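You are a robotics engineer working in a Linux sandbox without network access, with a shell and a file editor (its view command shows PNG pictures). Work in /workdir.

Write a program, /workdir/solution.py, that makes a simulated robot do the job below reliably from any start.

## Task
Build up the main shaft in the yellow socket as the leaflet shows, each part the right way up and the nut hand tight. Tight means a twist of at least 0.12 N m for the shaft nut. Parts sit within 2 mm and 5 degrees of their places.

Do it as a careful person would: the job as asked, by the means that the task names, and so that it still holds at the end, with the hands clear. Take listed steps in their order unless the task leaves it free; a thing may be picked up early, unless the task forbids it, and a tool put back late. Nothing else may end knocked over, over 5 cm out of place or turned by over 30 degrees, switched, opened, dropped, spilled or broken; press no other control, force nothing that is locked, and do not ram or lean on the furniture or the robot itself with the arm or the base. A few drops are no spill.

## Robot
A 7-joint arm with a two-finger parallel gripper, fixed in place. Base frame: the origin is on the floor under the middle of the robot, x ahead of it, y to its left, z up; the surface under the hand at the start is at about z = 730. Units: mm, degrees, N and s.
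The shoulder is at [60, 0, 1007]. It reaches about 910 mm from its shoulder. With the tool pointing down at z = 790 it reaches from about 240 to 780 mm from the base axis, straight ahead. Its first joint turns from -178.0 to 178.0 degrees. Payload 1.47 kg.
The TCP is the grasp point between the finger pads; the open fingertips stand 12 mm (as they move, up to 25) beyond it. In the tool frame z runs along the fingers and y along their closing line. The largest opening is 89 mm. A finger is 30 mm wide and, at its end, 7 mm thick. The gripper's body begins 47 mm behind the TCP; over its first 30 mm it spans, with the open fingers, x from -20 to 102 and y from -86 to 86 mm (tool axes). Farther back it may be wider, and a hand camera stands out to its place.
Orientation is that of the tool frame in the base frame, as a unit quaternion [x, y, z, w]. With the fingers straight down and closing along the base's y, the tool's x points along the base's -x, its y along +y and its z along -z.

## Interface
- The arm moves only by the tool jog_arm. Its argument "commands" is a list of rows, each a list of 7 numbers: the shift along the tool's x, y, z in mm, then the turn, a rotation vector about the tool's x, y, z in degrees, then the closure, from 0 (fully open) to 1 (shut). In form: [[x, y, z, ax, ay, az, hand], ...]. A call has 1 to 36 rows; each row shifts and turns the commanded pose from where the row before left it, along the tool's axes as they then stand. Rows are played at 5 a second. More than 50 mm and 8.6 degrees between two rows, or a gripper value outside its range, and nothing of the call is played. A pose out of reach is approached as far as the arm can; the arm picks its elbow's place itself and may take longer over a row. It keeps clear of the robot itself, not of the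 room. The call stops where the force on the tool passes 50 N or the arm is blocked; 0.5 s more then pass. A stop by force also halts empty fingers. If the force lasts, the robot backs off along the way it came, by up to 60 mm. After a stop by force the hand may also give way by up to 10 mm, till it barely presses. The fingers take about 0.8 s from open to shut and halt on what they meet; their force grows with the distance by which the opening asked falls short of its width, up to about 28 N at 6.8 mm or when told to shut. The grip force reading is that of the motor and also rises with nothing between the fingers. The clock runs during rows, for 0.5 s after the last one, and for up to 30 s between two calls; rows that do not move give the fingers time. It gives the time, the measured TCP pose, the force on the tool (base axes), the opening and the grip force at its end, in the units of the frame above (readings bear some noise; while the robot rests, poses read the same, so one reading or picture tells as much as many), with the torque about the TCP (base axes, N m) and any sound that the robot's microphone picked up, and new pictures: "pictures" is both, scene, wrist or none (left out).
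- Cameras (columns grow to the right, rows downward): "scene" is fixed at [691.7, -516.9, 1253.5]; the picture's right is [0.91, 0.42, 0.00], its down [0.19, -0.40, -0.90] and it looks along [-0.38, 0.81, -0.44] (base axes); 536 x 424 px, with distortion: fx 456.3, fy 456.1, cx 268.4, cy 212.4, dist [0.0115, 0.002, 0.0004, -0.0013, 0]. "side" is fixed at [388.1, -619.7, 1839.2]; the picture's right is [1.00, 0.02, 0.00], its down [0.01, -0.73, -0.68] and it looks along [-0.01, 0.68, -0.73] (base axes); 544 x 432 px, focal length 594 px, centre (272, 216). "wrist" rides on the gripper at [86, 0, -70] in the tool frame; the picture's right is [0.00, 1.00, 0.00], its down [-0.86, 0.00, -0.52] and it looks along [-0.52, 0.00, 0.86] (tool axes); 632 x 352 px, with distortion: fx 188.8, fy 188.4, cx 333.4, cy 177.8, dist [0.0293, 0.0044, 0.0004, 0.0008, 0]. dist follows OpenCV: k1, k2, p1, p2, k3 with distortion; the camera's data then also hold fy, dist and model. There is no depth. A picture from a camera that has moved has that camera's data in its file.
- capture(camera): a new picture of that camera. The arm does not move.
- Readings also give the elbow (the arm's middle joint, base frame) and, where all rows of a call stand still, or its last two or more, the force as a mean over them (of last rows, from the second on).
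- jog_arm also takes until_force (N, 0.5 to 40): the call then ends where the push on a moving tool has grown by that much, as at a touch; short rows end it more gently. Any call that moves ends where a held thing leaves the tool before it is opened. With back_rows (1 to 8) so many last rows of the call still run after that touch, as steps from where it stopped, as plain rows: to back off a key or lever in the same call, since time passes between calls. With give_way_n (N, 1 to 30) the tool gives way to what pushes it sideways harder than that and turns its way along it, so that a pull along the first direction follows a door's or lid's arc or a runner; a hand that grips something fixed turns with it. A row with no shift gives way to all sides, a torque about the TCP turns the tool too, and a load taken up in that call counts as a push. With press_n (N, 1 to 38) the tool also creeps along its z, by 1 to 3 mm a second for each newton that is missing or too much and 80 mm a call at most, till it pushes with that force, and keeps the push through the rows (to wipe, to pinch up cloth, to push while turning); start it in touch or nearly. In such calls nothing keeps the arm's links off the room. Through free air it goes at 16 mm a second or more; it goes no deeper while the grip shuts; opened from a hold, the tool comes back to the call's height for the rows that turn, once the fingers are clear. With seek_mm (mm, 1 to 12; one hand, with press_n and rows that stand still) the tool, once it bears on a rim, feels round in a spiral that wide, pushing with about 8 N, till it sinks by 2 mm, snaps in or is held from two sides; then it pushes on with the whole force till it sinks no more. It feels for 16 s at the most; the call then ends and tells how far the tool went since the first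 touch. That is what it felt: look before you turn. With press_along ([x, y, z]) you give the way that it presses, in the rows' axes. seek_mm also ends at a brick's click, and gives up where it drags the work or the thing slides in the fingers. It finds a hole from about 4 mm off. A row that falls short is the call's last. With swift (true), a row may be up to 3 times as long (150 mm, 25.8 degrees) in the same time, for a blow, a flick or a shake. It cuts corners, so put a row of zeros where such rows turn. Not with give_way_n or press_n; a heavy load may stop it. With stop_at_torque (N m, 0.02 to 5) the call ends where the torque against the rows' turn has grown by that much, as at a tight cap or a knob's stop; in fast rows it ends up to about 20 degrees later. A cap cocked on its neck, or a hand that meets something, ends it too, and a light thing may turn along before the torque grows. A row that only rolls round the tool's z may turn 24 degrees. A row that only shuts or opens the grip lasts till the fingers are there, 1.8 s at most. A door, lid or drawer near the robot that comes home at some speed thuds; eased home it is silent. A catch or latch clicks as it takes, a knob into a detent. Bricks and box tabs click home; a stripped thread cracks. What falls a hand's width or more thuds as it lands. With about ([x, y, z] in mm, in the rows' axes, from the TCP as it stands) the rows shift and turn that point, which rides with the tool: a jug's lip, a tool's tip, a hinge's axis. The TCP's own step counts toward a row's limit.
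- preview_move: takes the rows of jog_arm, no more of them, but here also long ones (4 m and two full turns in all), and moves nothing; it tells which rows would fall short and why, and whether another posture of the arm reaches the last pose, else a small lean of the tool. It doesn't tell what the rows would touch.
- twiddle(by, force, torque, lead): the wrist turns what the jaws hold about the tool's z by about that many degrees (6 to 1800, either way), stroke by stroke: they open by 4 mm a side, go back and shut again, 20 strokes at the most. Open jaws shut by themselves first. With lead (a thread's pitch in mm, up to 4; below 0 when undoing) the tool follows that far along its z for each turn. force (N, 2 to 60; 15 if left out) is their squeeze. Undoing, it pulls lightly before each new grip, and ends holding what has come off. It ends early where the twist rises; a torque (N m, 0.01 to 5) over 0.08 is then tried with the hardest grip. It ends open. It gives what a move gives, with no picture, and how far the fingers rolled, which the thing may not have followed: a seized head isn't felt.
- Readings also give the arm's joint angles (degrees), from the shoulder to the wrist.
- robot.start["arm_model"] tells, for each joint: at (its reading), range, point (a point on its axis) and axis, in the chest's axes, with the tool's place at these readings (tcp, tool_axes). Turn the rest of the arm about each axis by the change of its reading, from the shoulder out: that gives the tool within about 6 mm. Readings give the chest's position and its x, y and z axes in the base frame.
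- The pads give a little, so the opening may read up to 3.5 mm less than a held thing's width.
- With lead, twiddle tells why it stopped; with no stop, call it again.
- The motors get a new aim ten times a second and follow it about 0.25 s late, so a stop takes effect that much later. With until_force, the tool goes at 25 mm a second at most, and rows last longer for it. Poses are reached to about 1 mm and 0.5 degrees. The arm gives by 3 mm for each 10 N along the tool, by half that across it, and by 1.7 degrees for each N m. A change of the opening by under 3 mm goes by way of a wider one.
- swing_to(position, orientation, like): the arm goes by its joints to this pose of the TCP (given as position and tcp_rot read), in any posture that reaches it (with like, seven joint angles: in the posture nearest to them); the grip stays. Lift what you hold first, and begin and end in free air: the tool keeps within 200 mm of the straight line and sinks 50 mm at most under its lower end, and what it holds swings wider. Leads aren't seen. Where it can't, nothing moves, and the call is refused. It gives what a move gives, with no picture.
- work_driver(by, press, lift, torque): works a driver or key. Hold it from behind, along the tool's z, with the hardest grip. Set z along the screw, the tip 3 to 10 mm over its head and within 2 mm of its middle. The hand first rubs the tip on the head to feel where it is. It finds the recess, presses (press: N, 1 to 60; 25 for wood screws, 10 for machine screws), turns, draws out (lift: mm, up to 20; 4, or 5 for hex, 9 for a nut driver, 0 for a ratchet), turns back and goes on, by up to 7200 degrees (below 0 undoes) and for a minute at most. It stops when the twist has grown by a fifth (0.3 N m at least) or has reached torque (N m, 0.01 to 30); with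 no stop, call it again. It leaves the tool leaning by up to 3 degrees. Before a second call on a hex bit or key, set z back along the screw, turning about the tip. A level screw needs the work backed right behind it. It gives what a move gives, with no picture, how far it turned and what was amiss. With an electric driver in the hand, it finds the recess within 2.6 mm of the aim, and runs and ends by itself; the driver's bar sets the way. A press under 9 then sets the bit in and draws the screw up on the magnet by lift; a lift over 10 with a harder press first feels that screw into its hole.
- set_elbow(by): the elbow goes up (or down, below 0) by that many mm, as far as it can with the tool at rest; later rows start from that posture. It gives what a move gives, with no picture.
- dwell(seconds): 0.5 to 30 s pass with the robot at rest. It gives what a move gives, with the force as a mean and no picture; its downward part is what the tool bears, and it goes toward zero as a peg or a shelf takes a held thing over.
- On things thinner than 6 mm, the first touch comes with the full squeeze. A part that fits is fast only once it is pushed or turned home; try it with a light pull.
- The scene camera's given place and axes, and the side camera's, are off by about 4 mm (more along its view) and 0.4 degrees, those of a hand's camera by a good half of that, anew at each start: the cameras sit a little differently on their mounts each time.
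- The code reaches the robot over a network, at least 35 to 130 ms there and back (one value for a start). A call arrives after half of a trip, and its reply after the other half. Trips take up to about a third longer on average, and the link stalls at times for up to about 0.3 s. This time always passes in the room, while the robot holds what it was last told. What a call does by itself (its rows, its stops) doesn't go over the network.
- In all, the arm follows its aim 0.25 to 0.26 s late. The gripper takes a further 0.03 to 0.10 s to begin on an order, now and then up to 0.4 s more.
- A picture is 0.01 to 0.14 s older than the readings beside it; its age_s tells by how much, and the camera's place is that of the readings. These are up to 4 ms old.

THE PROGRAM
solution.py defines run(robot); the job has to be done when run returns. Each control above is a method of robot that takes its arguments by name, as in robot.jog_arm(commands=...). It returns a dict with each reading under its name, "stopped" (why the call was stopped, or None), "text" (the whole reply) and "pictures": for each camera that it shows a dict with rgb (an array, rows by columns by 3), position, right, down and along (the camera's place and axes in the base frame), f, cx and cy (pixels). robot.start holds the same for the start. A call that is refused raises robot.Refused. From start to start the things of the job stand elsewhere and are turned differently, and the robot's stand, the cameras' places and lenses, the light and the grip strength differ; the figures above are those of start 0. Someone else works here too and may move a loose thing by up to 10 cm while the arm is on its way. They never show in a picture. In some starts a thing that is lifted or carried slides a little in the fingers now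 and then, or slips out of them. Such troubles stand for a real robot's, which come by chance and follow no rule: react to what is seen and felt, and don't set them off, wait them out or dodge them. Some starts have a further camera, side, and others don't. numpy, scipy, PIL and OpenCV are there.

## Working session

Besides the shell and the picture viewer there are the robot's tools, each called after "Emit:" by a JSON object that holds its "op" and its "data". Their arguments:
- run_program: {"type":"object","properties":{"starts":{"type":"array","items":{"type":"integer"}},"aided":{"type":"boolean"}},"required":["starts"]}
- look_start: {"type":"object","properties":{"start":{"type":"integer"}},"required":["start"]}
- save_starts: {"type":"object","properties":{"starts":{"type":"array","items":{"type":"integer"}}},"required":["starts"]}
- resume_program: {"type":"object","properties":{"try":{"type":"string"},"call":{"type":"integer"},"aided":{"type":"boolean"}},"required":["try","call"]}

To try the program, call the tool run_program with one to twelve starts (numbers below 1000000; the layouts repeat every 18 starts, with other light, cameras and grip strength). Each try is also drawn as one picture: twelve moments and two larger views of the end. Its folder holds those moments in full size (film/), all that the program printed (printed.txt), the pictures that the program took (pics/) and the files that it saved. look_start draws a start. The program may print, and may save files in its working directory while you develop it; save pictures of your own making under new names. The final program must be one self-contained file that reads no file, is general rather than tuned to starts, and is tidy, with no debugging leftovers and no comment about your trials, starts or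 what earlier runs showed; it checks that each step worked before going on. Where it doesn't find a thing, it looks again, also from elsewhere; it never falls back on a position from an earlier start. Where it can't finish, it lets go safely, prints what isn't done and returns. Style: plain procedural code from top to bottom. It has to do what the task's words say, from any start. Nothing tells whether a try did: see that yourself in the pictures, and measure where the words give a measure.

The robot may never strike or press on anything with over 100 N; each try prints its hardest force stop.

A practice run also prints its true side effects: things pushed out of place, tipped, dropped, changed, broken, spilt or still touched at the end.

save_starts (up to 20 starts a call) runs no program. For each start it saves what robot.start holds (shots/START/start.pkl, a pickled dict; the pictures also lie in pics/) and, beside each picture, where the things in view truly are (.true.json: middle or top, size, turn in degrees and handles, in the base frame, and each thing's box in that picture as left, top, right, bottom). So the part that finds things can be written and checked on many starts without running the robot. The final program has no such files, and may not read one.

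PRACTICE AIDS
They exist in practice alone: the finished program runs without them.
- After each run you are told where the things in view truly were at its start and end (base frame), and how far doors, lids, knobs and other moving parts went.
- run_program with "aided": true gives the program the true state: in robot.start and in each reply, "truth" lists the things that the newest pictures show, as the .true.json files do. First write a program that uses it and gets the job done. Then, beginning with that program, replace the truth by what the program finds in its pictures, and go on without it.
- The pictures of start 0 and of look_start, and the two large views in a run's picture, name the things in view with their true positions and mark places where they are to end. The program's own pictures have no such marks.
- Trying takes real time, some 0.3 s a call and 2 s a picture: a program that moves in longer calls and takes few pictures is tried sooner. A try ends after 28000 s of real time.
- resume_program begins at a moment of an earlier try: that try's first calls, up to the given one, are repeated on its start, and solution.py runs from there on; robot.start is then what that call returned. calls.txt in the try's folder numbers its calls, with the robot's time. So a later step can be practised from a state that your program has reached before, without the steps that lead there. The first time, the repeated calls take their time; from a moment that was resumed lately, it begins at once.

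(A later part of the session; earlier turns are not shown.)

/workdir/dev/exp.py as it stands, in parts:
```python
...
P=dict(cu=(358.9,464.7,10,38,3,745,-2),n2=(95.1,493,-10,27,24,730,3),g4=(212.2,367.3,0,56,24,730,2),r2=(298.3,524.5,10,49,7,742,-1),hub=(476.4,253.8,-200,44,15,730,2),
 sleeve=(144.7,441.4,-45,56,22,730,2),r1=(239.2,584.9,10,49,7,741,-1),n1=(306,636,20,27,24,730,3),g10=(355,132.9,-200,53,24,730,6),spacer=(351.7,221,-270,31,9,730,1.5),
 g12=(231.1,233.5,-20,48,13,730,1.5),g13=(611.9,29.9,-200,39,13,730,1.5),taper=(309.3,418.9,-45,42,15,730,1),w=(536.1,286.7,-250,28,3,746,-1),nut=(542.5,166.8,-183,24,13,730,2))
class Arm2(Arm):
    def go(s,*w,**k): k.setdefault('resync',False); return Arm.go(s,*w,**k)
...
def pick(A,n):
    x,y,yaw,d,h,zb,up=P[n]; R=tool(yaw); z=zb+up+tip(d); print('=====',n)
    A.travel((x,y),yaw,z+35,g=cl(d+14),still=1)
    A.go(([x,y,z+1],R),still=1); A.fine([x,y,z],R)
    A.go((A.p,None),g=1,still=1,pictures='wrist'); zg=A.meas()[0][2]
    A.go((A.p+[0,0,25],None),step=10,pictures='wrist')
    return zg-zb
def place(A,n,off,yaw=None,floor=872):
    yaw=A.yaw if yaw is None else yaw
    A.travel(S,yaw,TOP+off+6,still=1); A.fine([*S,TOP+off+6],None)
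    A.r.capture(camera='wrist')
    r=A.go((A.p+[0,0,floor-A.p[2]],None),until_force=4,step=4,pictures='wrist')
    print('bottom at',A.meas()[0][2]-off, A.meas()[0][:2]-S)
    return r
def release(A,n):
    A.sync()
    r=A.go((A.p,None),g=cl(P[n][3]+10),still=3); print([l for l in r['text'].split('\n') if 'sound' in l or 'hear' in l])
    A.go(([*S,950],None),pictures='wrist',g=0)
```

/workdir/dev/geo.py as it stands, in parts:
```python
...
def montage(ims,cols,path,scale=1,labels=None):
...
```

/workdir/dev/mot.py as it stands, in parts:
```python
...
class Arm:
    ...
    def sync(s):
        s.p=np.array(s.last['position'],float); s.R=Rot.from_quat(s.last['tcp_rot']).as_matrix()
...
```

Emit:
{"op": "resume_program", "data": {"try": "008_start0", "call": 82}}

```text
start 0: the program ran to its end; ended at 253 s after 111 calls; force stops 0; side effects: none; picture: runs/009_start0/film.png
truly, at the start (base frame, mm): 
truly, at the end (base frame, mm): bronze thrust washer middle [394.0, 324.0, 782.0], turned -39.0 degrees; needle bearing middle [394.0, 324.0, 796.0], turned 41.0 degrees; large dog gear middle [395.0, 324.0, 795.0], turned 107.0 degrees; brass synchro ring middle [394.0, 324.0, 803.0], turned -42.0 degrees; synchro hub middle [395.0, 324.0, 814.0], turned 38.0 degrees; shift sleeve middle [147.0, 441.0, 740.0], turned -142.0 degrees; brass synchro ring middle [393.0, 323.0, 825.0], turned -42.0 degrees; needle bearing middle [308.0, 632.0, 742.0], turned 107.0 degrees; small dog gear middle [355.0, 134.0, 741.0], turned -44.0 degrees; black distance collar middle [352.0, 224.0, 735.0], turned 179.0 degrees; large plain gear middle [232.0, 234.0, 736.0], turned 95.0 degrees; small plain gear middle [612.0, 31.0, 736.0],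 turned -166.0 degrees; small taper bearing middle [310.0, 419.0, 737.0], turned 11.0 degrees; steel washer middle [536.0, 288.0, 746.0], turned -45.0 degrees; shaft nut middle [543.0, 168.0, 736.0], turned -55.0 degrees; main shaft middle [395.0, 324.0, 826.0], turned -45.0 degrees
91.4   30.7] [-0.02  0.26 -1.01] F [2.6, -1.2, 0.4] M [0.07, 0.26, 0.02] gap 0.0 22.6 stop stopped in row 8: the held thing left the tool; the commanded pose is now the measured one q [59.7, -6.1, 10.7, 122.4, 1.5, 63.7, -64.4]
fine 3 [-0.33 -0.03  0.4 ]
t 225.2 p [393.5 323.3 938.2] err [-196.1   93.3   66.2] [-0.02  0.26 -0.39] F [0.1, 0.1, 0.7] M [0.03, 0.02, 0.02] gap 0.0 23.2 stop stopped in row 4: the force on the tool changed by as much as was asked; the commanded pose now lies on the row's line, as far along as the tool got q [46.0, 0.9, -2.0, 120.8, 0.2, 58.6, -90.7]
bottom at 914.7 [-0.63  0.37]
t 227.2 p [393.6 322.5 937.9] err [ 0.1 -0.8 -0.3] [0.   0.   0.11] F [0.2, -0.1, -0.3] M [-0.01, 0.01, -0.02] gap 66.0 0.0 stop None q [46.0, 0.8, -2.0, 120.9, 0.2, 58.4, -90.8]
[]
t 228.5 p [393.8 321.4 950. ] err [-0.3 -1.5  0. ] [0.   0.   0.11] F [-0.1, -1.0, 0.4] M [-0.02, 0.0, -0.02] gap 88.8 0.1 stop None q [45.8, 0.0, -2.0, 119.8, 0.2, 60.4, -90.9]
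===== r1
t 231.8 p [238.  584.3 797.8] err [-1.2 -0.6  0.1] [-0.12  0.1   0.1 ] F [-0.6, -0.4, 0.4] M [0.0, 0.04, 0.02] gap 62.9 0.0 stop None q [62.9, 39.0, 12.6, 91.4, -10.1, 50.8, -110.9]
t 232.8 p [238.4 582.9 764. ] err [-0.8 -2.   0.3] [-0.12  0.1   0.1 ] F [-1.0, 0.7, 0.5] M [-0.01, -0.01, 0.0] gap 62.9 0.0 stop None q [62.9, 42.2, 12.2, 92.2, -11.2, 47.0, -110.3]
fine 3 [ 0.   -0.2  -0.13]
t 237.5 p [239.2 585.  762.9] err [-0.8 -0.8  1.1] [0.  0.  0.1] F [-0.3, -0.5, 2.9] M [-0.03, 0.04, -0.01] gap 48.1 27.4 stop None q [62.9, 42.6, 12.3, 91.7, -11.3, 46.9, -110.3]
t 238.8 p [238.9 584.1 787.4] err [-1.1 -1.7  0.6] [ 0.    0.   -0.02] F [-0.4, 0.0, 0.0] M [-0.01, -0.04, 0.02] gap 48.1 28.2 stop None q [62.4, 40.0, 13.0, 91.7, -10.9, 49.6, -110.5]
t 242.2 p [394.6 320.3 943.5] err [ 0.5 -2.6  1.6] [ 0.11  0.01 -0.02] F [0.6, 0.3, 0.0] M [0.0, -0.03, -0.01] gap 48.1 27.2 stop None q [37.8, 0.2, 5.9, 120.7, 0.0, 59.0, -146.3]
fine 3 [ 0.07  0.17 -0.1 ]
t 249.8 p [393.  322.7 871.3] err [-0.7 -1.4 -0.7] [0.  0.  0.1] F [-0.1, 0.6, 0.3] M [0.01, 0.0, 0.01] gap 48.1 27.6 stop None q [37.7, 6.1, 6.5, 126.5, -0.9, 47.4, -145.4]
bottom at 849.4 [-1.13 -0.23]
t 251.5 p [392.9 322.7 871.3] err [-0.1  0.   0. ] [0. 0. 0.] F [0.8, -0.3, -0.1] M [-0.01, 0.0, 0.03] gap 59.2 0.1 stop None q [37.7, 6.1, 6.5, 126.5, -0.9, 47.4, -145.4]
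[]
t 252.5 p [395.2 323.  949.1] err [ 1.1  0.1 -0.9] [0.11 0.01 0.  ] F [0.1, -0.3, 0.7] M [0.02, 0.03, 0.0] gap 88.8 0.1 stop None q [37.0, 0.2, 6.9, 119.8, 0.0, 60.0, -146.2]
```

```bash
cd /workdir; head -15 runs/009_start0/printed.txt | cut -c1-600; cat > solution.py <<'E'
import sys; sys.path.insert(0,'/workdir/dev')
from exp import *
def run(robot):
    A=Arm2(robot); A.yaw=-200
    n='sleeve'
    for k in range(3):
        off=pick(A,n)
        for i in range(3):
            r=A.go((A.p+[0,0,50],None),pictures='wrist')
            if r['stopped'] or r['finger_gap']<10: print(r['text']); break
        else: break
        A.sync()
        P[n]=(146.3,440,)+P[n][2:]
    place(A,n,off); release(A,n)
    P['n1']=(307.5,631,20,27,24,730,3)
    for n in ('r1','n1','g10','spacer','g12','g13','taper','w'):
        off=pick(A,n); place(A,n,off); release(A,n)
E
```

```text
0 [(0.2, [-0.7, 1.4, -0.5]), (0.4, [-0.5, 0.9, -1.6]), (0.6, [-0.2, 2.6, -0.6]), (0.8, [0.2, 1.3, -1.8]), (1.0, [0.2, 1.4, -1.6]), (1.2, [0.1, 1.4, -1.7]), (1.4, [0.1, 1.4, -1.7]), (1.2, [0.1, 1.4, -1.7]), (1.0, [0.1, 1.4, -1.7]), (0.8, [0.2, 1.4, -1.6]), (0.6, [1.5, 1.8, -0.5]), (0.4, [-0.3, 2.0, -0.9]), (0.2, [-0.3, 2.2, -0.9]), (0.0, [-0.3, 2.2, -0.9]), (-0.2, [-1.3, 1.7, -1.0]), (-0.4, [-1.2, 1.7, -1.0]), (-0.6, [-1.2, 1.7, -1.0])]
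1 [(0.2, [-1.2, 1.7, -1.0]), (0.4, [-1.2, 1.7, -1.0]), (0.6, [-1.2, 1.7, -1.0]), (0.8, [-1.8, 2.7, -2.1]), (1.0, [-1.7, 2.6, -2.0]), (1.2, [-1.7, 2.6, -2.0]), (1.4, [-2.2, 3.5, -2.0]), (1.2, [-2.1, 3.3, -2.0]), (1.0, [-2.1, 3.3, -2.0]), (0.8, [-1.5, 2.4, -2.1]), (0.6, [-1.6, 2.5, -2.0]), (0.4, [-1.8, 2.6, -0.9]), (0.2, [-1.8, 2.6, -1.0]), (0.0, [-1.8, 2.6, -1.0]), (-0.2, [-1.2, 1.5, -1.1]), (-0.4, [-1.3, 1.6, -1.1]), (-0.6, [-1.3, 1.8, -2.2])]
2 [(0.2, [-1.4, 1.6, -1.1]), (0.4, [-1.4, 1.6, -1.2]), (0.6, [-1.4, 1.6, -1.2]), (0.8, [-1.3, 1.7, -0.2]), (1.0, [-1.3, 1.6, -0.3]), (1.2, [-1.3, 1.6, -0.3]), (1.4, [-1.3, 1.5, 0.9]), (1.2, [-1.3, 1.5, 0.9]), (1.0, [-1.4, 1.4, -0.3]), (0.8, [-1.4, 1.4, -0.2]), (0.6, [-1.2, 1.5, -1.5]), (0.4, [-1.2, 1.5, -1.4]), (0.2, [-1.2, 1.5, -1.4]), (0.0, [-1.2, 1.5, -1.4]), (-0.2, [-1.2, 1.5, -1.4]), (-0.4, [-0.8, 0.6, -2.3]), (-0.6, [-1.3, 1.3, -2.3])]
1 10 [-0.5  2.2 -1.6] [-0.4  2.1 -1.8]
1 -10 [-0.4  0.9 -1.2] [-0.5  1.  -1. ]
1 10 [-0.9  2.  -1. ] [-0.8  2.  -1.2]
1 -10 [-0.4  1.6 -1. ] [-0.4  1.7 -0.8]
3 10 [-0.8  2.4 -0.5] [-0.2  2.  -1.4]
3 -10 [-0.2  2.2 -1.9] [-0.2  2.2 -1.6]
3 10 [-0.6  3.2 -0.6] [-0.6  3.1 -1.1]
3 -10 [-0.1  2.5 -1.2] [-0.2  2.6 -1. ]
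10 10 [-0.7  1.5 -1.1] [-0.3  1.4 -0.6]
10 -10 [-0.3  1.3 -1. ] [-0.3  1.2 -1. ]
10 10 [-0.6  1.  -0.4] [-0.6  0.9 -0.8]
10 -10 [-0.2  1.3 -0.6] [-0.2  1.2 -0.8]
```

Emit:
{"op": "resume_program", "data": {"try": "008_start0", "call": 82}}

```text
start 0: the program ran to its end; ended at 359 s after 153 calls; force stops 0; side effects: none; picture: runs/010_start0/film.png
truly, at the start (base frame, mm): 
truly, at the end (base frame, mm): large dog gear middle [395.0, 324.0, 795.0], turned 107.0 degrees; brass synchro ring middle [394.0, 324.0, 803.0], turned -42.0 degrees; synchro hub middle [394.0, 324.0, 814.0], turned 38.0 degrees; shift sleeve middle [394.0, 324.0, 814.0], turned -141.0 degrees; brass synchro ring middle [394.0, 324.0, 825.0], turned -41.0 degrees; needle bearing middle [394.0, 324.0, 833.0], turned 99.0 degrees; small dog gear middle [367.0, 217.0, 747.0], turned 14.0 degrees; black distance collar middle [338.0, 222.0, 735.0], turned -172.0 degrees; large plain gear middle [395.0, 324.0, 850.0], turned 92.0 degrees; small plain gear middle [394.0, 324.0, 862.0], turned -166.0 degrees; small taper bearing middle [395.0, 324.0, 885.0], turned 11.0 degrees; steel washer middle [395.0, 324.0, 895.0], turned -45.0 degrees; shaft nut middle [543.0, 168.0, 736.0], turned -55.0 degrees; main shaft middle [395.0, 324.0, 826.0], turned -45.0 degrees; leaflet middle [550.0, 482.0, 863.0], turned -46.0 degrees
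-0.8] M [0.0, 0.0, -0.01] gap 41.5 27.9 stop None q [52.7, 0.1, -8.9, 120.6, 0.2, 59.3, -91.2]
fine 3 [-0.13  0.77 -0.3 ]
t 330.4 p [394.7 324.1 901.8] err [-0.2  0.6 29.8] [ 0.09  0.21 -0.03] F [-0.3, -1.2, 0.0] M [0.01, 0.02, 0.02] gap 41.5 27.3 stop stopped in row 14: the force on the tool changed by as much as was asked; the commanded pose now lies on the row's line, as far along as the tool got q [52.1, 3.7, -8.3, 123.8, 0.9, 52.6, -91.6]
bottom at 877.3 [0.57 1.17]
t 332.2 p [394.7 324.1 901.8] err [0. 0. 0.] [0. 0. 0.] F [-0.4, 0.8, -0.7] M [-0.01, 0.03, 0.0] gap 51.6 0.0 stop None q [52.2, 3.7, -8.3, 123.8, 0.9, 52.6, -91.6]
[]
t 333.3 p [394.1 322.1 950.1] err [-0.  -0.8  0.1] [0. 0. 0.] F [0.2, -0.1, -0.6] M [-0.01, -0.02, 0.0] gap 88.9 0.1 stop None q [51.7, 0.0, -7.8, 119.8, 0.2, 60.3, -91.2]
===== w
t 340.5 p [535.5 286.5 804.1] err [-0.6 -0.2 -0.6] [0.16 0.03 0.11] F [-1.2, -0.3, -0.1] M [-0.04, 0.02, -0.04] gap 41.7 0.0 stop None q [48.5, 29.5, -19.3, 107.3, 13.4, 45.3, 92.0]
t 341.5 p [535.7 286.3 769.6] err [-0.4 -0.4 -1.1] [ 0.09 -0.07  0.11] F [1.6, 0.9, 0.5] M [0.02, 0.0, 0.01] gap 41.7 0.0 stop None q [47.5, 33.3, -17.9, 107.8, 15.0, 41.1, 90.8]
fine 3 [ 0.4  -0.1   0.07]
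t 346.0 p [536.4 286.7 769.8] err [-0.4 -1.4 -0.3] [ 0.09 -0.07  0.11] F [0.2, -0.8, -0.6] M [-0.01, -0.04, 0.02] gap 27.9 27.9 stop None q [47.5, 33.4, -17.9, 107.5, 15.0, 41.2, 90.9]
t 347.2 p [536.7 287.9 795.2] err [-0.1 -0.2  0.1] [ 0.09 -0.07  0.11] F [0.2, -0.2, -0.7] M [-0.01, -0.02, 0.0] gap 27.9 27.8 stop None q [48.2, 30.6, -18.8, 107.1, 13.7, 44.3, 91.9]
t 349.9 p [393.  321.8 943.3] err [-1.1 -1.1 -0.5] [ 0.09 -0.07  0.11] F [-0.1, 0.4, 0.2] M [0.01, 0.02, 0.02] gap 27.9 27.3 stop None q [58.6, 0.1, -14.6, 120.9, 0.1, 58.9, 113.8]
fine 3 [ 0.47 -0.43 -0.4 ]
t 355.7 p [395.1 323.  918.3] err [ 0.2 -0.7 46.3] [ 0.09 -0.07  0.11] F [0.0, -0.2, 0.4] M [-0.04, 0.02, 0.03] gap 27.9 27.8 stop stopped in row 9: the force on the tool changed by as much as was asked; the commanded pose now lies on the row's line, as far along as the tool got q [58.1, 2.2, -14.2, 122.8, 0.7, 54.9, 113.3]
bottom at 894.5 [0.97 0.07]
t 357.4 p [395.1 322.9 918.3] err [ 0.  -0.1  0. ] [0. 0. 0.] F [0.3, 0.0, 0.0] M [0.01, -0.02, -0.02] gap 38.2 0.1 stop None q [58.1, 2.2, -14.3, 122.8, 0.7, 54.9, 113.3]
[]
t 358.7 p [392.1 321.7 949.8] err [-2.  -1.2 -0.2] [ 0.22 -0.29 -0.  ] F [0.4, 0.3, -0.4] M [-0.01, 0.0, 0.02] gap 88.7 0.1 stop None q [57.9, -0.6, -13.8, 120.6, -0.1, 59.5, 114.1]
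```

```bash
cd /workdir/dev; cat > show.sh <<'E'
sed -e 's/ q \[.*//' -e 's/stopped in row \([0-9]*\): \(.\{30\}\).*/STOP \2/' -e 's/err \[[^]]*\] \[[^]]*\]//' $1/printed.txt | cut -c1-170
E
sh show.sh ../runs/010_start0 | grep -v 'gap 88' | awk '!/^t/ || /STOP/ || / 2[0-9]\.[0-9] stop/' | grep -v -e ^fine -e '^\[\]'
```

```text
===== sleeve
t 135.2 p [144.1 441.3 753.9]  F [0.2, 0.1, 0.0] M [0.02, -0.03, 0.01] gap 56.8 27.6 stop None
t 136.4 p [144.6 441.9 778.8]  F [0.6, 0.4, -1.2] M [0.03, 0.02, -0.01] gap 56.8 28.0 stop None
t 137.4 p [145.1 442.1 829.6]  F [0.1, 0.0, -1.7] M [-0.03, -0.01, 0.01] gap 56.8 28.0 stop None
t 138.5 p [145.6 441.4 879.5]  F [-0.5, -0.1, -1.6] M [0.03, 0.03, -0.02] gap 56.8 27.6 stop None
t 139.5 p [145.9 440.7 930.1]  F [0.7, -0.1, -1.6] M [-0.01, 0.0, 0.02] gap 56.8 27.8 stop None
t 142.3 p [393.7 323.2 941.1]  F [0.5, 1.0, -1.6] M [0.0, -0.02, 0.02] gap 56.8 27.6 stop None
t 149.3 p [394.3 323.  871.1]  F [-0.5, 0.6, -1.5] M [0.0, 0.02, 0.01] gap 56.8 27.6 stop None
bottom at 847.2 [0.17 0.07]
===== r1
t 161.0 p [239.5 585.2 762.7]  F [0.1, 0.4, 0.4] M [0.0, -0.02, 0.03] gap 48.1 27.4 stop None
t 162.3 p [239.9 585.2 787.5]  F [0.4, 0.3, -0.9] M [-0.02, 0.01, 0.03] gap 48.1 27.7 stop None
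t 165.7 p [393.9 322.2 940.2]  F [-0.7, 0.3, -0.1] M [0.01, 0.03, 0.0] gap 48.1 27.9 stop None
t 173.3 p [393.9 323.5 871.2]  F [-0.7, 0.2, -0.3] M [-0.03, 0.01, -0.05] gap 48.1 28.2 stop None
bottom at 849.5 [-0.23  0.57]
===== n1
t 186.2 p [307.  630.6 757.9]  F [0.3, 0.0, 0.5] M [0.0, -0.02, 0.01] gap 26.7 27.6 stop None
t 187.4 p [307.4 631.1 782.3]  F [0.0, 0.1, -0.4] M [-0.02, 0.0, 0.01] gap 26.7 28.2 stop None
t 191.1 p [395.1 321.1 948. ]  F [0.3, 0.7, -0.8] M [-0.01, 0.02, 0.04] gap 26.7 28.3 stop None
t 199.2 p [393.4 323.2 872.1]  F [-1.0, -0.8, -0.3] M [-0.03, 0.03, 0.01] gap 26.7 28.1 stop None
bottom at 844.2 [-0.73  0.27]
===== g10
t 216.8 p [354.4 132.1 758.1]  F [0.2, 0.3, 0.1] M [0.0, 0.02, -0.02] gap 50.3 27.6 stop None
t 218.0 p [352.5 132.7 782.8]  F [1.2, -0.4, -1.5] M [-0.04, 0.03, -0.01] gap 50.3 27.6 stop None
t 220.1 p [358.3 163.4 972.7]  F [-1.5, 0.1, -0.9] M [0.0, -0.12, 0.01] gap 0.0 23.3 stop STOP the held thing left the tool; 
t 225.8 p [394.  322.1 938.1]  F [-0.3, 0.0, 0.0] M [0.01, -0.01, -0.02] gap 0.0 22.3 stop STOP the force on the tool changed 
bottom at 910.0 [-0.13 -0.83]
===== spacer
t 241.3 p [349.9 218.5 773. ]  F [0.2, -0.3, 0.2] M [-0.02, 0.0, 0.02] gap 29.2 19.6 stop STOP the held thing left the tool; 
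t 243.9 p [400.9 326.  969.2]  F [-0.3, -0.3, 0.3] M [0.0, -0.02, 0.01] gap 29.2 20.1 stop None
t 250.4 p [393.5 323.9 918.2]  F [-1.3, 0.2, 0.1] M [0.0, 0.03, 0.03] gap 29.2 19.8 stop STOP the force on the tool changed 
bottom at 883.3000000000001 [-0.63  0.97]
===== g12
t 267.3 p [230.4 233.7 754. ]  F [-0.5, -0.9, 0.6] M [-0.01, -0.02, -0.02] gap 45.5 27.6 stop None
t 268.5 p [230.4 233.5 778.9]  F [-0.2, -0.1, -1.4] M [-0.01, -0.01, 0.0] gap 45.5 27.5 stop None
t 271.5 p [395.2 323.2 944.2]  F [-0.2, 0.4, -0.3] M [0.02, 0.03, 0.01] gap 45.5 27.5 stop None
t 278.4 p [394.4 322.9 871.4]  F [-1.7, 1.0, -0.3] M [0.03, 0.01, 0.0] gap 45.5 28.0 stop None
bottom at 847.4 [ 0.27 -0.03]
===== g13
t 292.8 p [612.   30.  755.5]  F [-0.8, 0.6, 0.0] M [-0.01, 0.03, -0.01] gap 35.6 28.2 stop None
t 294.0 p [611.8  30.  780.1]  F [0.3, -0.5, 0.0] M [-0.03, 0.0, -0.02] gap 35.6 28.3 stop None
t 297.9 p [395.2 322.6 945.8]  F [0.5, -0.2, -1.4] M [0.01, 0.01, -0.03] gap 35.6 28.1 stop None
t 304.7 p [394.6 323.4 882.2]  F [-0.2, 0.6, 0.0] M [0.02, -0.05, -0.01] gap 35.6 27.3 stop STOP the force on the tool changed 
bottom at 856.7 [0.47 0.47]
===== taper
t 319.7 p [309.7 418.9 754.5]  F [-0.2, -0.2, -0.4] M [0.03, -0.01, -0.02] gap 41.5 27.9 stop None
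t 320.9 p [309.3 418.4 778.9]  F [-0.7, -0.6, -1.2] M [0.01, -0.01, -0.02] gap 41.5 27.2 stop None
t 323.7 p [393.7 320.9 944.6]  F [-0.5, 0.0, -0.8] M [0.0, 0.0, -0.01] gap 41.5 27.9 stop None
t 330.4 p [394.7 324.1 901.8]  F [-0.3, -1.2, 0.0] M [0.01, 0.02, 0.02] gap 41.5 27.3 stop STOP the force on the tool changed 
bottom at 877.3 [0.57 1.17]
===== w
t 346.0 p [536.4 286.7 769.8]  F [0.2, -0.8, -0.6] M [-0.01, -0.04, 0.02] gap 27.9 27.9 stop None
t 347.2 p [536.7 287.9 795.2]  F [0.2, -0.2, -0.7] M [-0.01, -0.02, 0.0] gap 27.9 27.8 stop None
t 349.9 p [393.  321.8 943.3]  F [-0.1, 0.4, 0.2] M [0.01, 0.02, 0.02] gap 27.9 27.3 stop None
t 355.7 p [395.1 323.  918.3]  F [0.0, -0.2, 0.4] M [-0.04, 0.02, 0.03] gap 27.9 27.8 stop STOP the force on the tool changed 
bottom at 894.5 [0.97 0.07]
```

```bash
cd /workdir; tail -2 runs/010_start0/calls.txt; cat > solution.py <<'E'
import sys; sys.path.insert(0,'/workdir/dev')
from exp import *
def brief(r): print([l for l in r['text'].split('\n') if not l.startswith(('chest','elbow','tcp_rot'))])
def run(robot):
    A=Arm2(robot); A.yaw=-250
    P['nut']=(542.5,166.8,-206,24,13,730,2)
    off=pick(A,'nut'); place(A,'nut',off,yaw=-146)
    for i in range(4):
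        r=robot.twiddle(by=1500,force=20,torque=0.25,lead=1.5); brief(r)
        robot.capture(camera='wrist')
        if 'twist' in r['text'] or 'tight' in r['text']: break
E
```

```text
234 357.4 s jog_arm
235 358.7 s jog_arm
```

Emit:
{"op": "resume_program", "data": {"try": "010_start0", "call": 235}}

```text
start 0: the program ran to its end; ended at 375 s after 25 calls; force stops 1, the hardest at 50 N; side effects: none; picture: runs/011_start0/film.png
truly, at the start (base frame, mm): 
truly, at the end (base frame, mm): 
p None q [11.9, 86.6, 115.0, 77.5, -90.1, 114.6, -174.0]
fine 3 [-352.9    27.2    32.42]
t 343.4 p [189.6 194.  789.3] err [-1307.8   441.6   269.7] [ -0.69   1.91 -69.51] F [0.3, 0.0, 0.6] M [-0.02, 0.02, 0.02] gap 0.0 23.1 stop None q [-59.6, 98.5, 96.9, 167.7, -83.5, 98.7, -156.2]
t 344.6 p [191.1 195.  814. ] err [-1306.3   442.6   269.4] [ -0.57   1.88 -69.51] F [0.8, 0.6, -0.2] M [0.0, 0.0, -0.02] gap 0.0 22.3 stop None q [-57.5, 98.4, 103.7, 166.3, -77.1, 100.3, -155.3]
t 349.6 p [ 238.2  439.5 1242.8] err [-155.9  116.6  263.5] [  -1.73    1.91 -117.5 ] F [0.3, 0.2, 0.3] M [0.03, 0.0, -0.02] gap 0.0 22.6 stop None q [37.2, 55.6, 137.7, 46.4, -87.9, 145.3, -175.2]
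fine 3 [-424.93 -109.83   20.9 ]
t 365.5 p [ -24.   212.7 1184.9] err [-1464.4  -150.9   312.9] [  -1.73    1.91 -117.5 ] F [-0.4, -0.4, -0.1] M [0.0, -0.04, 0.02] gap 0.0 23.1 stop None q [35.5, 71.8, 154.7, 110.0, -35.5, 132.4, -95.9]
bottom at 1125.6000000000001 [-418.13 -110.23]
['clock: 367.6', 'position: [-24.0, 212.7, 1184.7]', 'wrist_force: [-0.3, -0.1, 0.2]', 'mean force: [-0.04, -0.06, -0.12]', 'moment: [0.01, 0.0, -0.04]', 'finger_gap: 0.0', 'gripper_force: 22.4', 'joint angles: [35.4, 71.8, 154.7, 110.1, -35.5, 132.4, -95.9]', 'stops so far: 1, the hardest at 50 N', 'fingers rolled: 0.0', 'strokes: 0', 'stopped: the jaws are shut, and hold nothing']
['clock: 369.8', 'position: [-24.0, 212.7, 1184.7]', 'wrist_force: [0.1, -0.2, -1.1]', 'mean force: [-0.02, 0.14, 0.1]', 'moment: [0.01, 0.03, 0.0]', 'finger_gap: 0.0', 'gripper_force: 22.4', 'joint angles: [35.4, 71.8, 154.7, 110.1, -35.5, 132.4, -95.9]', 'stops so far: 1, the hardest at 50 N', 'fingers rolled: 0.0', 'strokes: 0', 'stopped: the jaws are shut, and hold nothing']
['clock: 372.1', 'position: [-24.0, 212.7, 1184.7]', 'wrist_force: [0.2, -0.7, -0.1]', 'mean force: [0.02, 0.16, 0.0]', 'moment: [-0.03, 0.0, -0.01]', 'finger_gap: 0.0', 'gripper_force: 22.5', 'joint angles: [35.4, 71.8, 154.7, 110.1, -35.5, 132.4, -95.9]', 'stops so far: 1, the hardest at 50 N', 'fingers rolled: 0.0', 'strokes: 0', 'stopped: the jaws are shut, and hold nothing']
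['clock: 374.3', 'position: [-24.0, 212.7, 1184.7]', 'wrist_force: [0.8, 0.2, -0.3]', 'mean force: [-0.04, -0.15, -0.01]', 'moment: [0.02, 0.01, 0.0]', 'finger_gap: 0.0', 'gripper_force: 22.9', 'joint angles: [35.4, 71.8, 154.7, 110.1, -35.5, 132.4, -95.9]', 'stops so far: 1, the hardest at 50 N', 'fingers rolled: 0.0', 'strokes: 0', 'stopped: the jaws are shut, and hold nothing']
```

```bash
cd /workdir; head -4 runs/011_start0/printed.txt | cut -c1-330; wc -l runs/01[01]_start0/calls.txt;  sed -n '1,2p;80,85p' runs/010_start0/calls.txt; echo; sed -n '1,2p;80,85p;232,238p' runs/011_start0/calls.txt; ls runs/011_start0/film
```

```text
===== nut
t 335.6 p [407.4 496.4 980. ] err [-135.1  329.6  188.1] [ -0.39   2.09 -69.34] F [-0.3, 0.7, 0.3] M [-0.03, -0.01, 0.0] gap 38.9 0.1 stop None q [14.5, 83.4, 117.7, 72.5, -89.8, 117.7, -175.3]
t 336.6 p [405.8 495.8 943.2] err [-136.7  329.   185.3] [ -0.69   1.91 -69.51] F [0.5, -0.2, 0.6] M [0.0, 0.0, -0.01] gap 38.9 0.0 stop None q [11.9, 86.6, 115.0, 77.5, -90.1, 114.6, -174.0]
fine 3 [-352.9    27.2    32.42]
 235 runs/010_start0/calls.txt
 260 runs/011_start0/calls.txt
 495 total
1 4.2 s jog_arm
2 5.2 s jog_arm
80 120.0 s jog_arm
81 121.6 s jog_arm
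82 123.2 s jog_arm
83 129.2 s jog_arm
84 130.3 s jog_arm
85 131.1 s jog_arm

1 4.2 s jog_arm
2 5.2 s jog_arm
80 120.0 s jog_arm
81 121.6 s jog_arm
82 123.2 s jog_arm
83 129.2 s jog_arm
84 130.2 s jog_arm
85 131.0 s jog_arm
232 325.9 s capture
233 330.3 s jog_arm
234 332.2 s jog_arm
235 333.5 s jog_arm
236 335.6 s jog_arm
237 336.6 s jog_arm
238 339.0 s jog_arm
00_122s.png
01_136s.png
02_152s.png
03_161s.png
04_183s.png
05_207s.png
06_231s.png
07_258s.png
08_289s.png
09_308s.png
10_343s.png
11_375s.png
```

View /workdir/runs/011_start0/film.png

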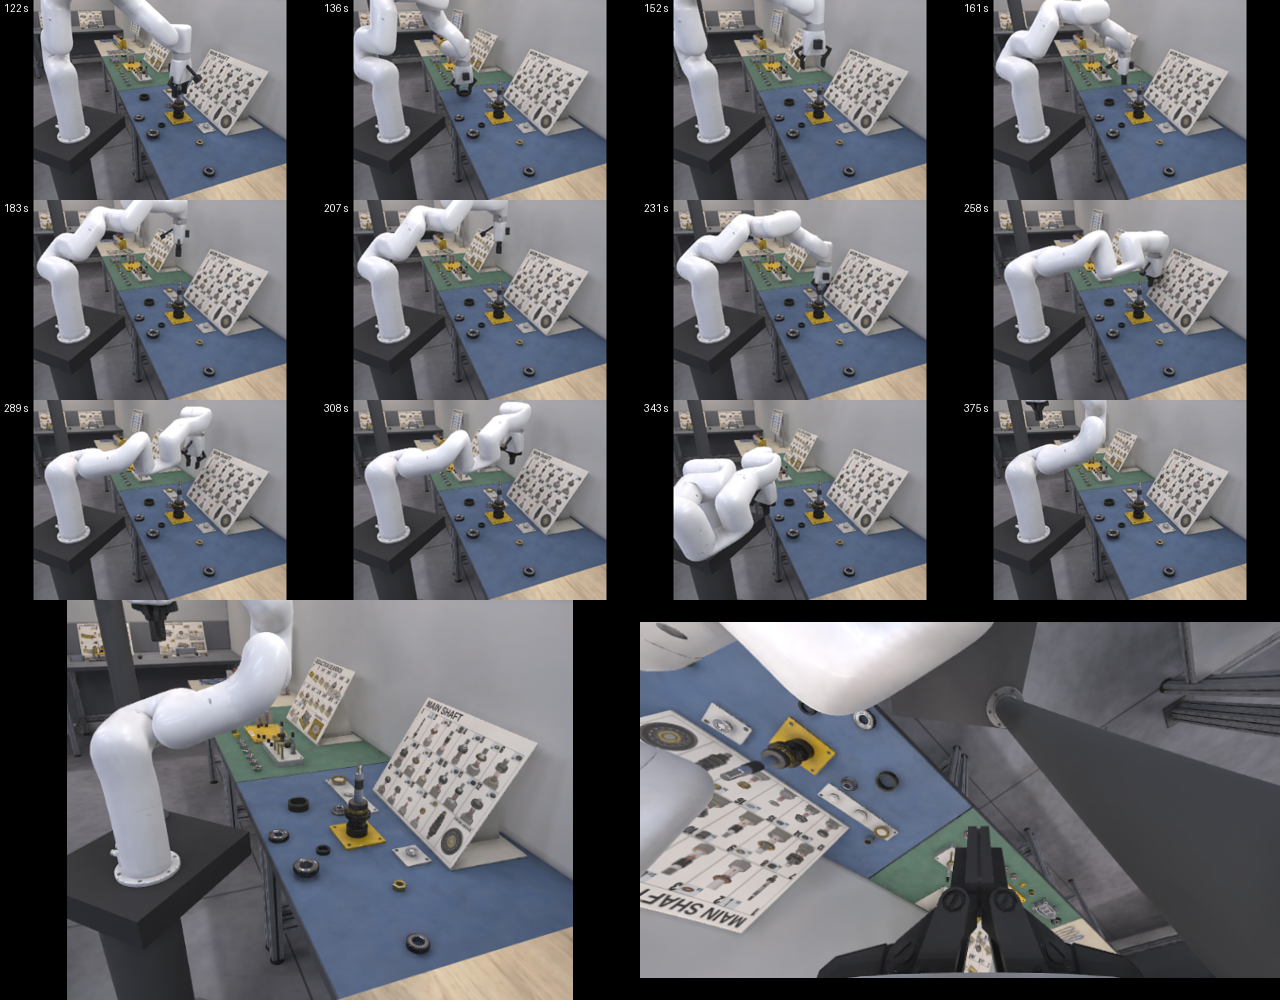

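```bash
cd /workdir; cat > solution.py <<'E'
import sys; sys.path.insert(0,'/workdir/dev')
from exp import *
def brief(r): print([l for l in r['text'].split('\n') if not l.startswith(('chest','elbow','tcp_rot'))])
def run(robot):
    A=Arm2(robot)
    P['nut']=(542.5,166.8,-146,24,13,730,2)
    off=pick(A,'nut'); place(A,'nut',off,yaw=-146)
    for i in range(5):
        r=robot.twiddle(by=1000,force=20,torque=0.25,lead=1.5); brief(r)
        robot.capture(camera='wrist')
        if r['stopped']: break
    A.last=r;A.sync()
    A.go(([*S,950],None),pictures='wrist',g=0)
E
```

```text
(no output)
```

Emit:
{"op": "run_program", "data": {"starts": [0]}}

```text
start 0: the program ran to its end; ended at 179 s after 22 calls; force stops 0; side effects: none; picture: runs/012_start0/film.png
truly, at the start (base frame, mm): 
truly, at the end (base frame, mm): 
===== nut
t 6.6 p [542.  166.5 792.7] err [-0.5 -0.3  0.8] [0.11 0.03 0.08] F [0.5, 0.1, 0.6] M [-0.01, 0.03, 0.01] gap 37.3 0.1 stop None q [44.7, 24.8, -26.6, 118.7, 17.0, 40.1, -27.0]
t 7.7 p [542.2 167.2 758.5] err [-0.3  0.4  0.6] [0.11 0.03 0.08] F [-0.3, -0.2, 0.1] M [0.05, 0.0, 0.0] gap 37.3 0.1 stop None q [42.8, 29.1, -24.0, 118.7, 19.8, 36.0, -28.9]
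fine 3 [ 0.2  -0.5  -0.38]
t 12.7 p [542.8 166.2 756.6] err [ 0.5 -0.3 -0.2] [ 0.14 -0.08  0.08] F [0.3, 0.5, 0.1] M [0.01, 0.0, 0.01] gap 24.2 28.1 stop None q [42.5, 29.4, -23.8, 118.7, 20.0, 35.7, -29.1]
t 13.9 p [542.  166.8 781.9] err [-0.3  0.3  0.1] [ 0.14 -0.08  0.08] F [0.0, 0.1, -0.5] M [0.0, 0.01, 0.0] gap 24.2 28.1 stop None q [43.6, 26.0, -25.3, 118.8, 17.6, 38.7, -27.4]
t 17.0 p [392.1 325.2 946.9] err [-2.   2.3  0.3] [0.11 0.03 0.08] F [0.7, -0.3, 0.0] M [0.02, 0.03, -0.02] gap 24.2 28.1 stop None q [58.8, 0.2, -14.4, 120.1, 0.1, 59.6, 10.1]
fine 3 [ 0.17 -0.13  0.2 ]
t 22.1 p [394.5 323.4 934.4] err [ 0.1  0.8 62.4] [ 0.14 -0.08  0.08] F [1.0, -0.1, 0.0] M [0.05, -0.06, 0.0] gap 24.2 27.6 stop stopped in row 5: the force on the tool changed by as much as was asked; the commanded pose now lies on the row's line, as far along as the tool got q [58.2, 1.0, -14.3, 121.5, 0.4, 57.3, 9.6]
bottom at 907.8 [0.37 0.47]
['clock: 83.1', 'position: [395.1, 323.0, 929.7]', 'wrist_force: [-0.1, 0.5, 0.3]', 'mean force: [-0.06, 0.4, -0.23]', 'moment: [0.0, -0.03, -0.02]', 'finger_gap: 37.1', 'gripper_force: 0.0', 'joint angles: [31.4, 1.7, 12.4, 121.3, 0.4, 57.3, 109.6]', 'fingers rolled: 1000.0', 'strokes: 7']
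['clock: 144.3', 'position: [395.4, 323.2, 927.1]', 'wrist_force: [-0.1, 0.5, 0.2]', 'mean force: [-0.09, -0.09, 0.16]', 'moment: [-0.02, 0.02, -0.02]', 'finger_gap: 37.1', 'gripper_force: 0.0', 'joint angles: [26.3, 1.6, 17.8, 122.2, -0.6, 56.0, 150.1]', 'fingers rolled: 940.0', 'strokes: 6']
['clock: 177.3', 'position: [394.8, 323.9, 926.0]', 'wrist_force: [-0.4, -0.4, -0.1]', 'mean force: [-0.02, -0.23, 0.09]', 'moment: [0.03, 0.03, 0.0]', 'finger_gap: 37.5', 'gripper_force: 0.1', 'joint angles: [22.6, 1.7, 21.5, 122.1, -0.5, 56.0, -46.0]', 'fingers rolled: 208.0', 'strokes: 4', 'stopped: the twist at the wrist rose to the torque asked for']
t 178.8 p [393.3 322.6 949.6] err [-0.8 -0.3 -0.4] [-0.16  0.16  0.  ] F [-0.1, -1.1, -0.5] M [0.0, -0.01, -0.04] gap 88.8 0.1 stop None q [22.5, -0.1, 21.4, 120.0, 0.4, 60.0, -46.7]
```

```bash
cd /workdir/dev; sh show.sh ../runs/012_start0 | head -12;  python3 -c "
from geo import *
import glob
fs=sorted(glob.glob('../runs/012_start0/pics/*wrist.png'))[1:]
montage([np.array(Image.open(f).convert('RGB'))[160:290,278:388] for f in fs],10,'../pics/a.png',2,labels=[f[-13:-10] for f in fs])
"
```

```text
===== nut
t 6.6 p [542.  166.5 792.7]  F [0.5, 0.1, 0.6] M [-0.01, 0.03, 0.01] gap 37.3 0.1 stop None
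t 7.7 p [542.2 167.2 758.5]  F [-0.3, -0.2, 0.1] M [0.05, 0.0, 0.0] gap 37.3 0.1 stop None
fine 3 [ 0.2  -0.5  -0.38]
t 12.7 p [542.8 166.2 756.6]  F [0.3, 0.5, 0.1] M [0.01, 0.0, 0.01] gap 24.2 28.1 stop None
t 13.9 p [542.  166.8 781.9]  F [0.0, 0.1, -0.5] M [0.0, 0.01, 0.0] gap 24.2 28.1 stop None
t 17.0 p [392.1 325.2 946.9]  F [0.7, -0.3, 0.0] M [0.02, 0.03, -0.02] gap 24.2 28.1 stop None
fine 3 [ 0.17 -0.13  0.2 ]
t 22.1 p [394.5 323.4 934.4]  F [1.0, -0.1, 0.0] M [0.05, -0.06, 0.0] gap 24.2 27.6 stop STOP the force on the tool changed 
bottom at 907.8 [0.37 0.47]
['clock: 83.1', 'position: [395.1, 323.0, 929.7]', 'wrist_force: [-0.1, 0.5, 0.3]', 'mean force: [-0.06, 0.4, -0.23]', 'moment: [0.0, -0.03, -0.02]', 'finger_gap: 37.1', 
['clock: 144.3', 'position: [395.4, 323.2, 927.1]', 'wrist_force: [-0.1, 0.5, 0.2]', 'mean force: [-0.09, -0.09, 0.16]', 'moment: [-0.02, 0.02, -0.02]', 'finger_gap: 37.1
```

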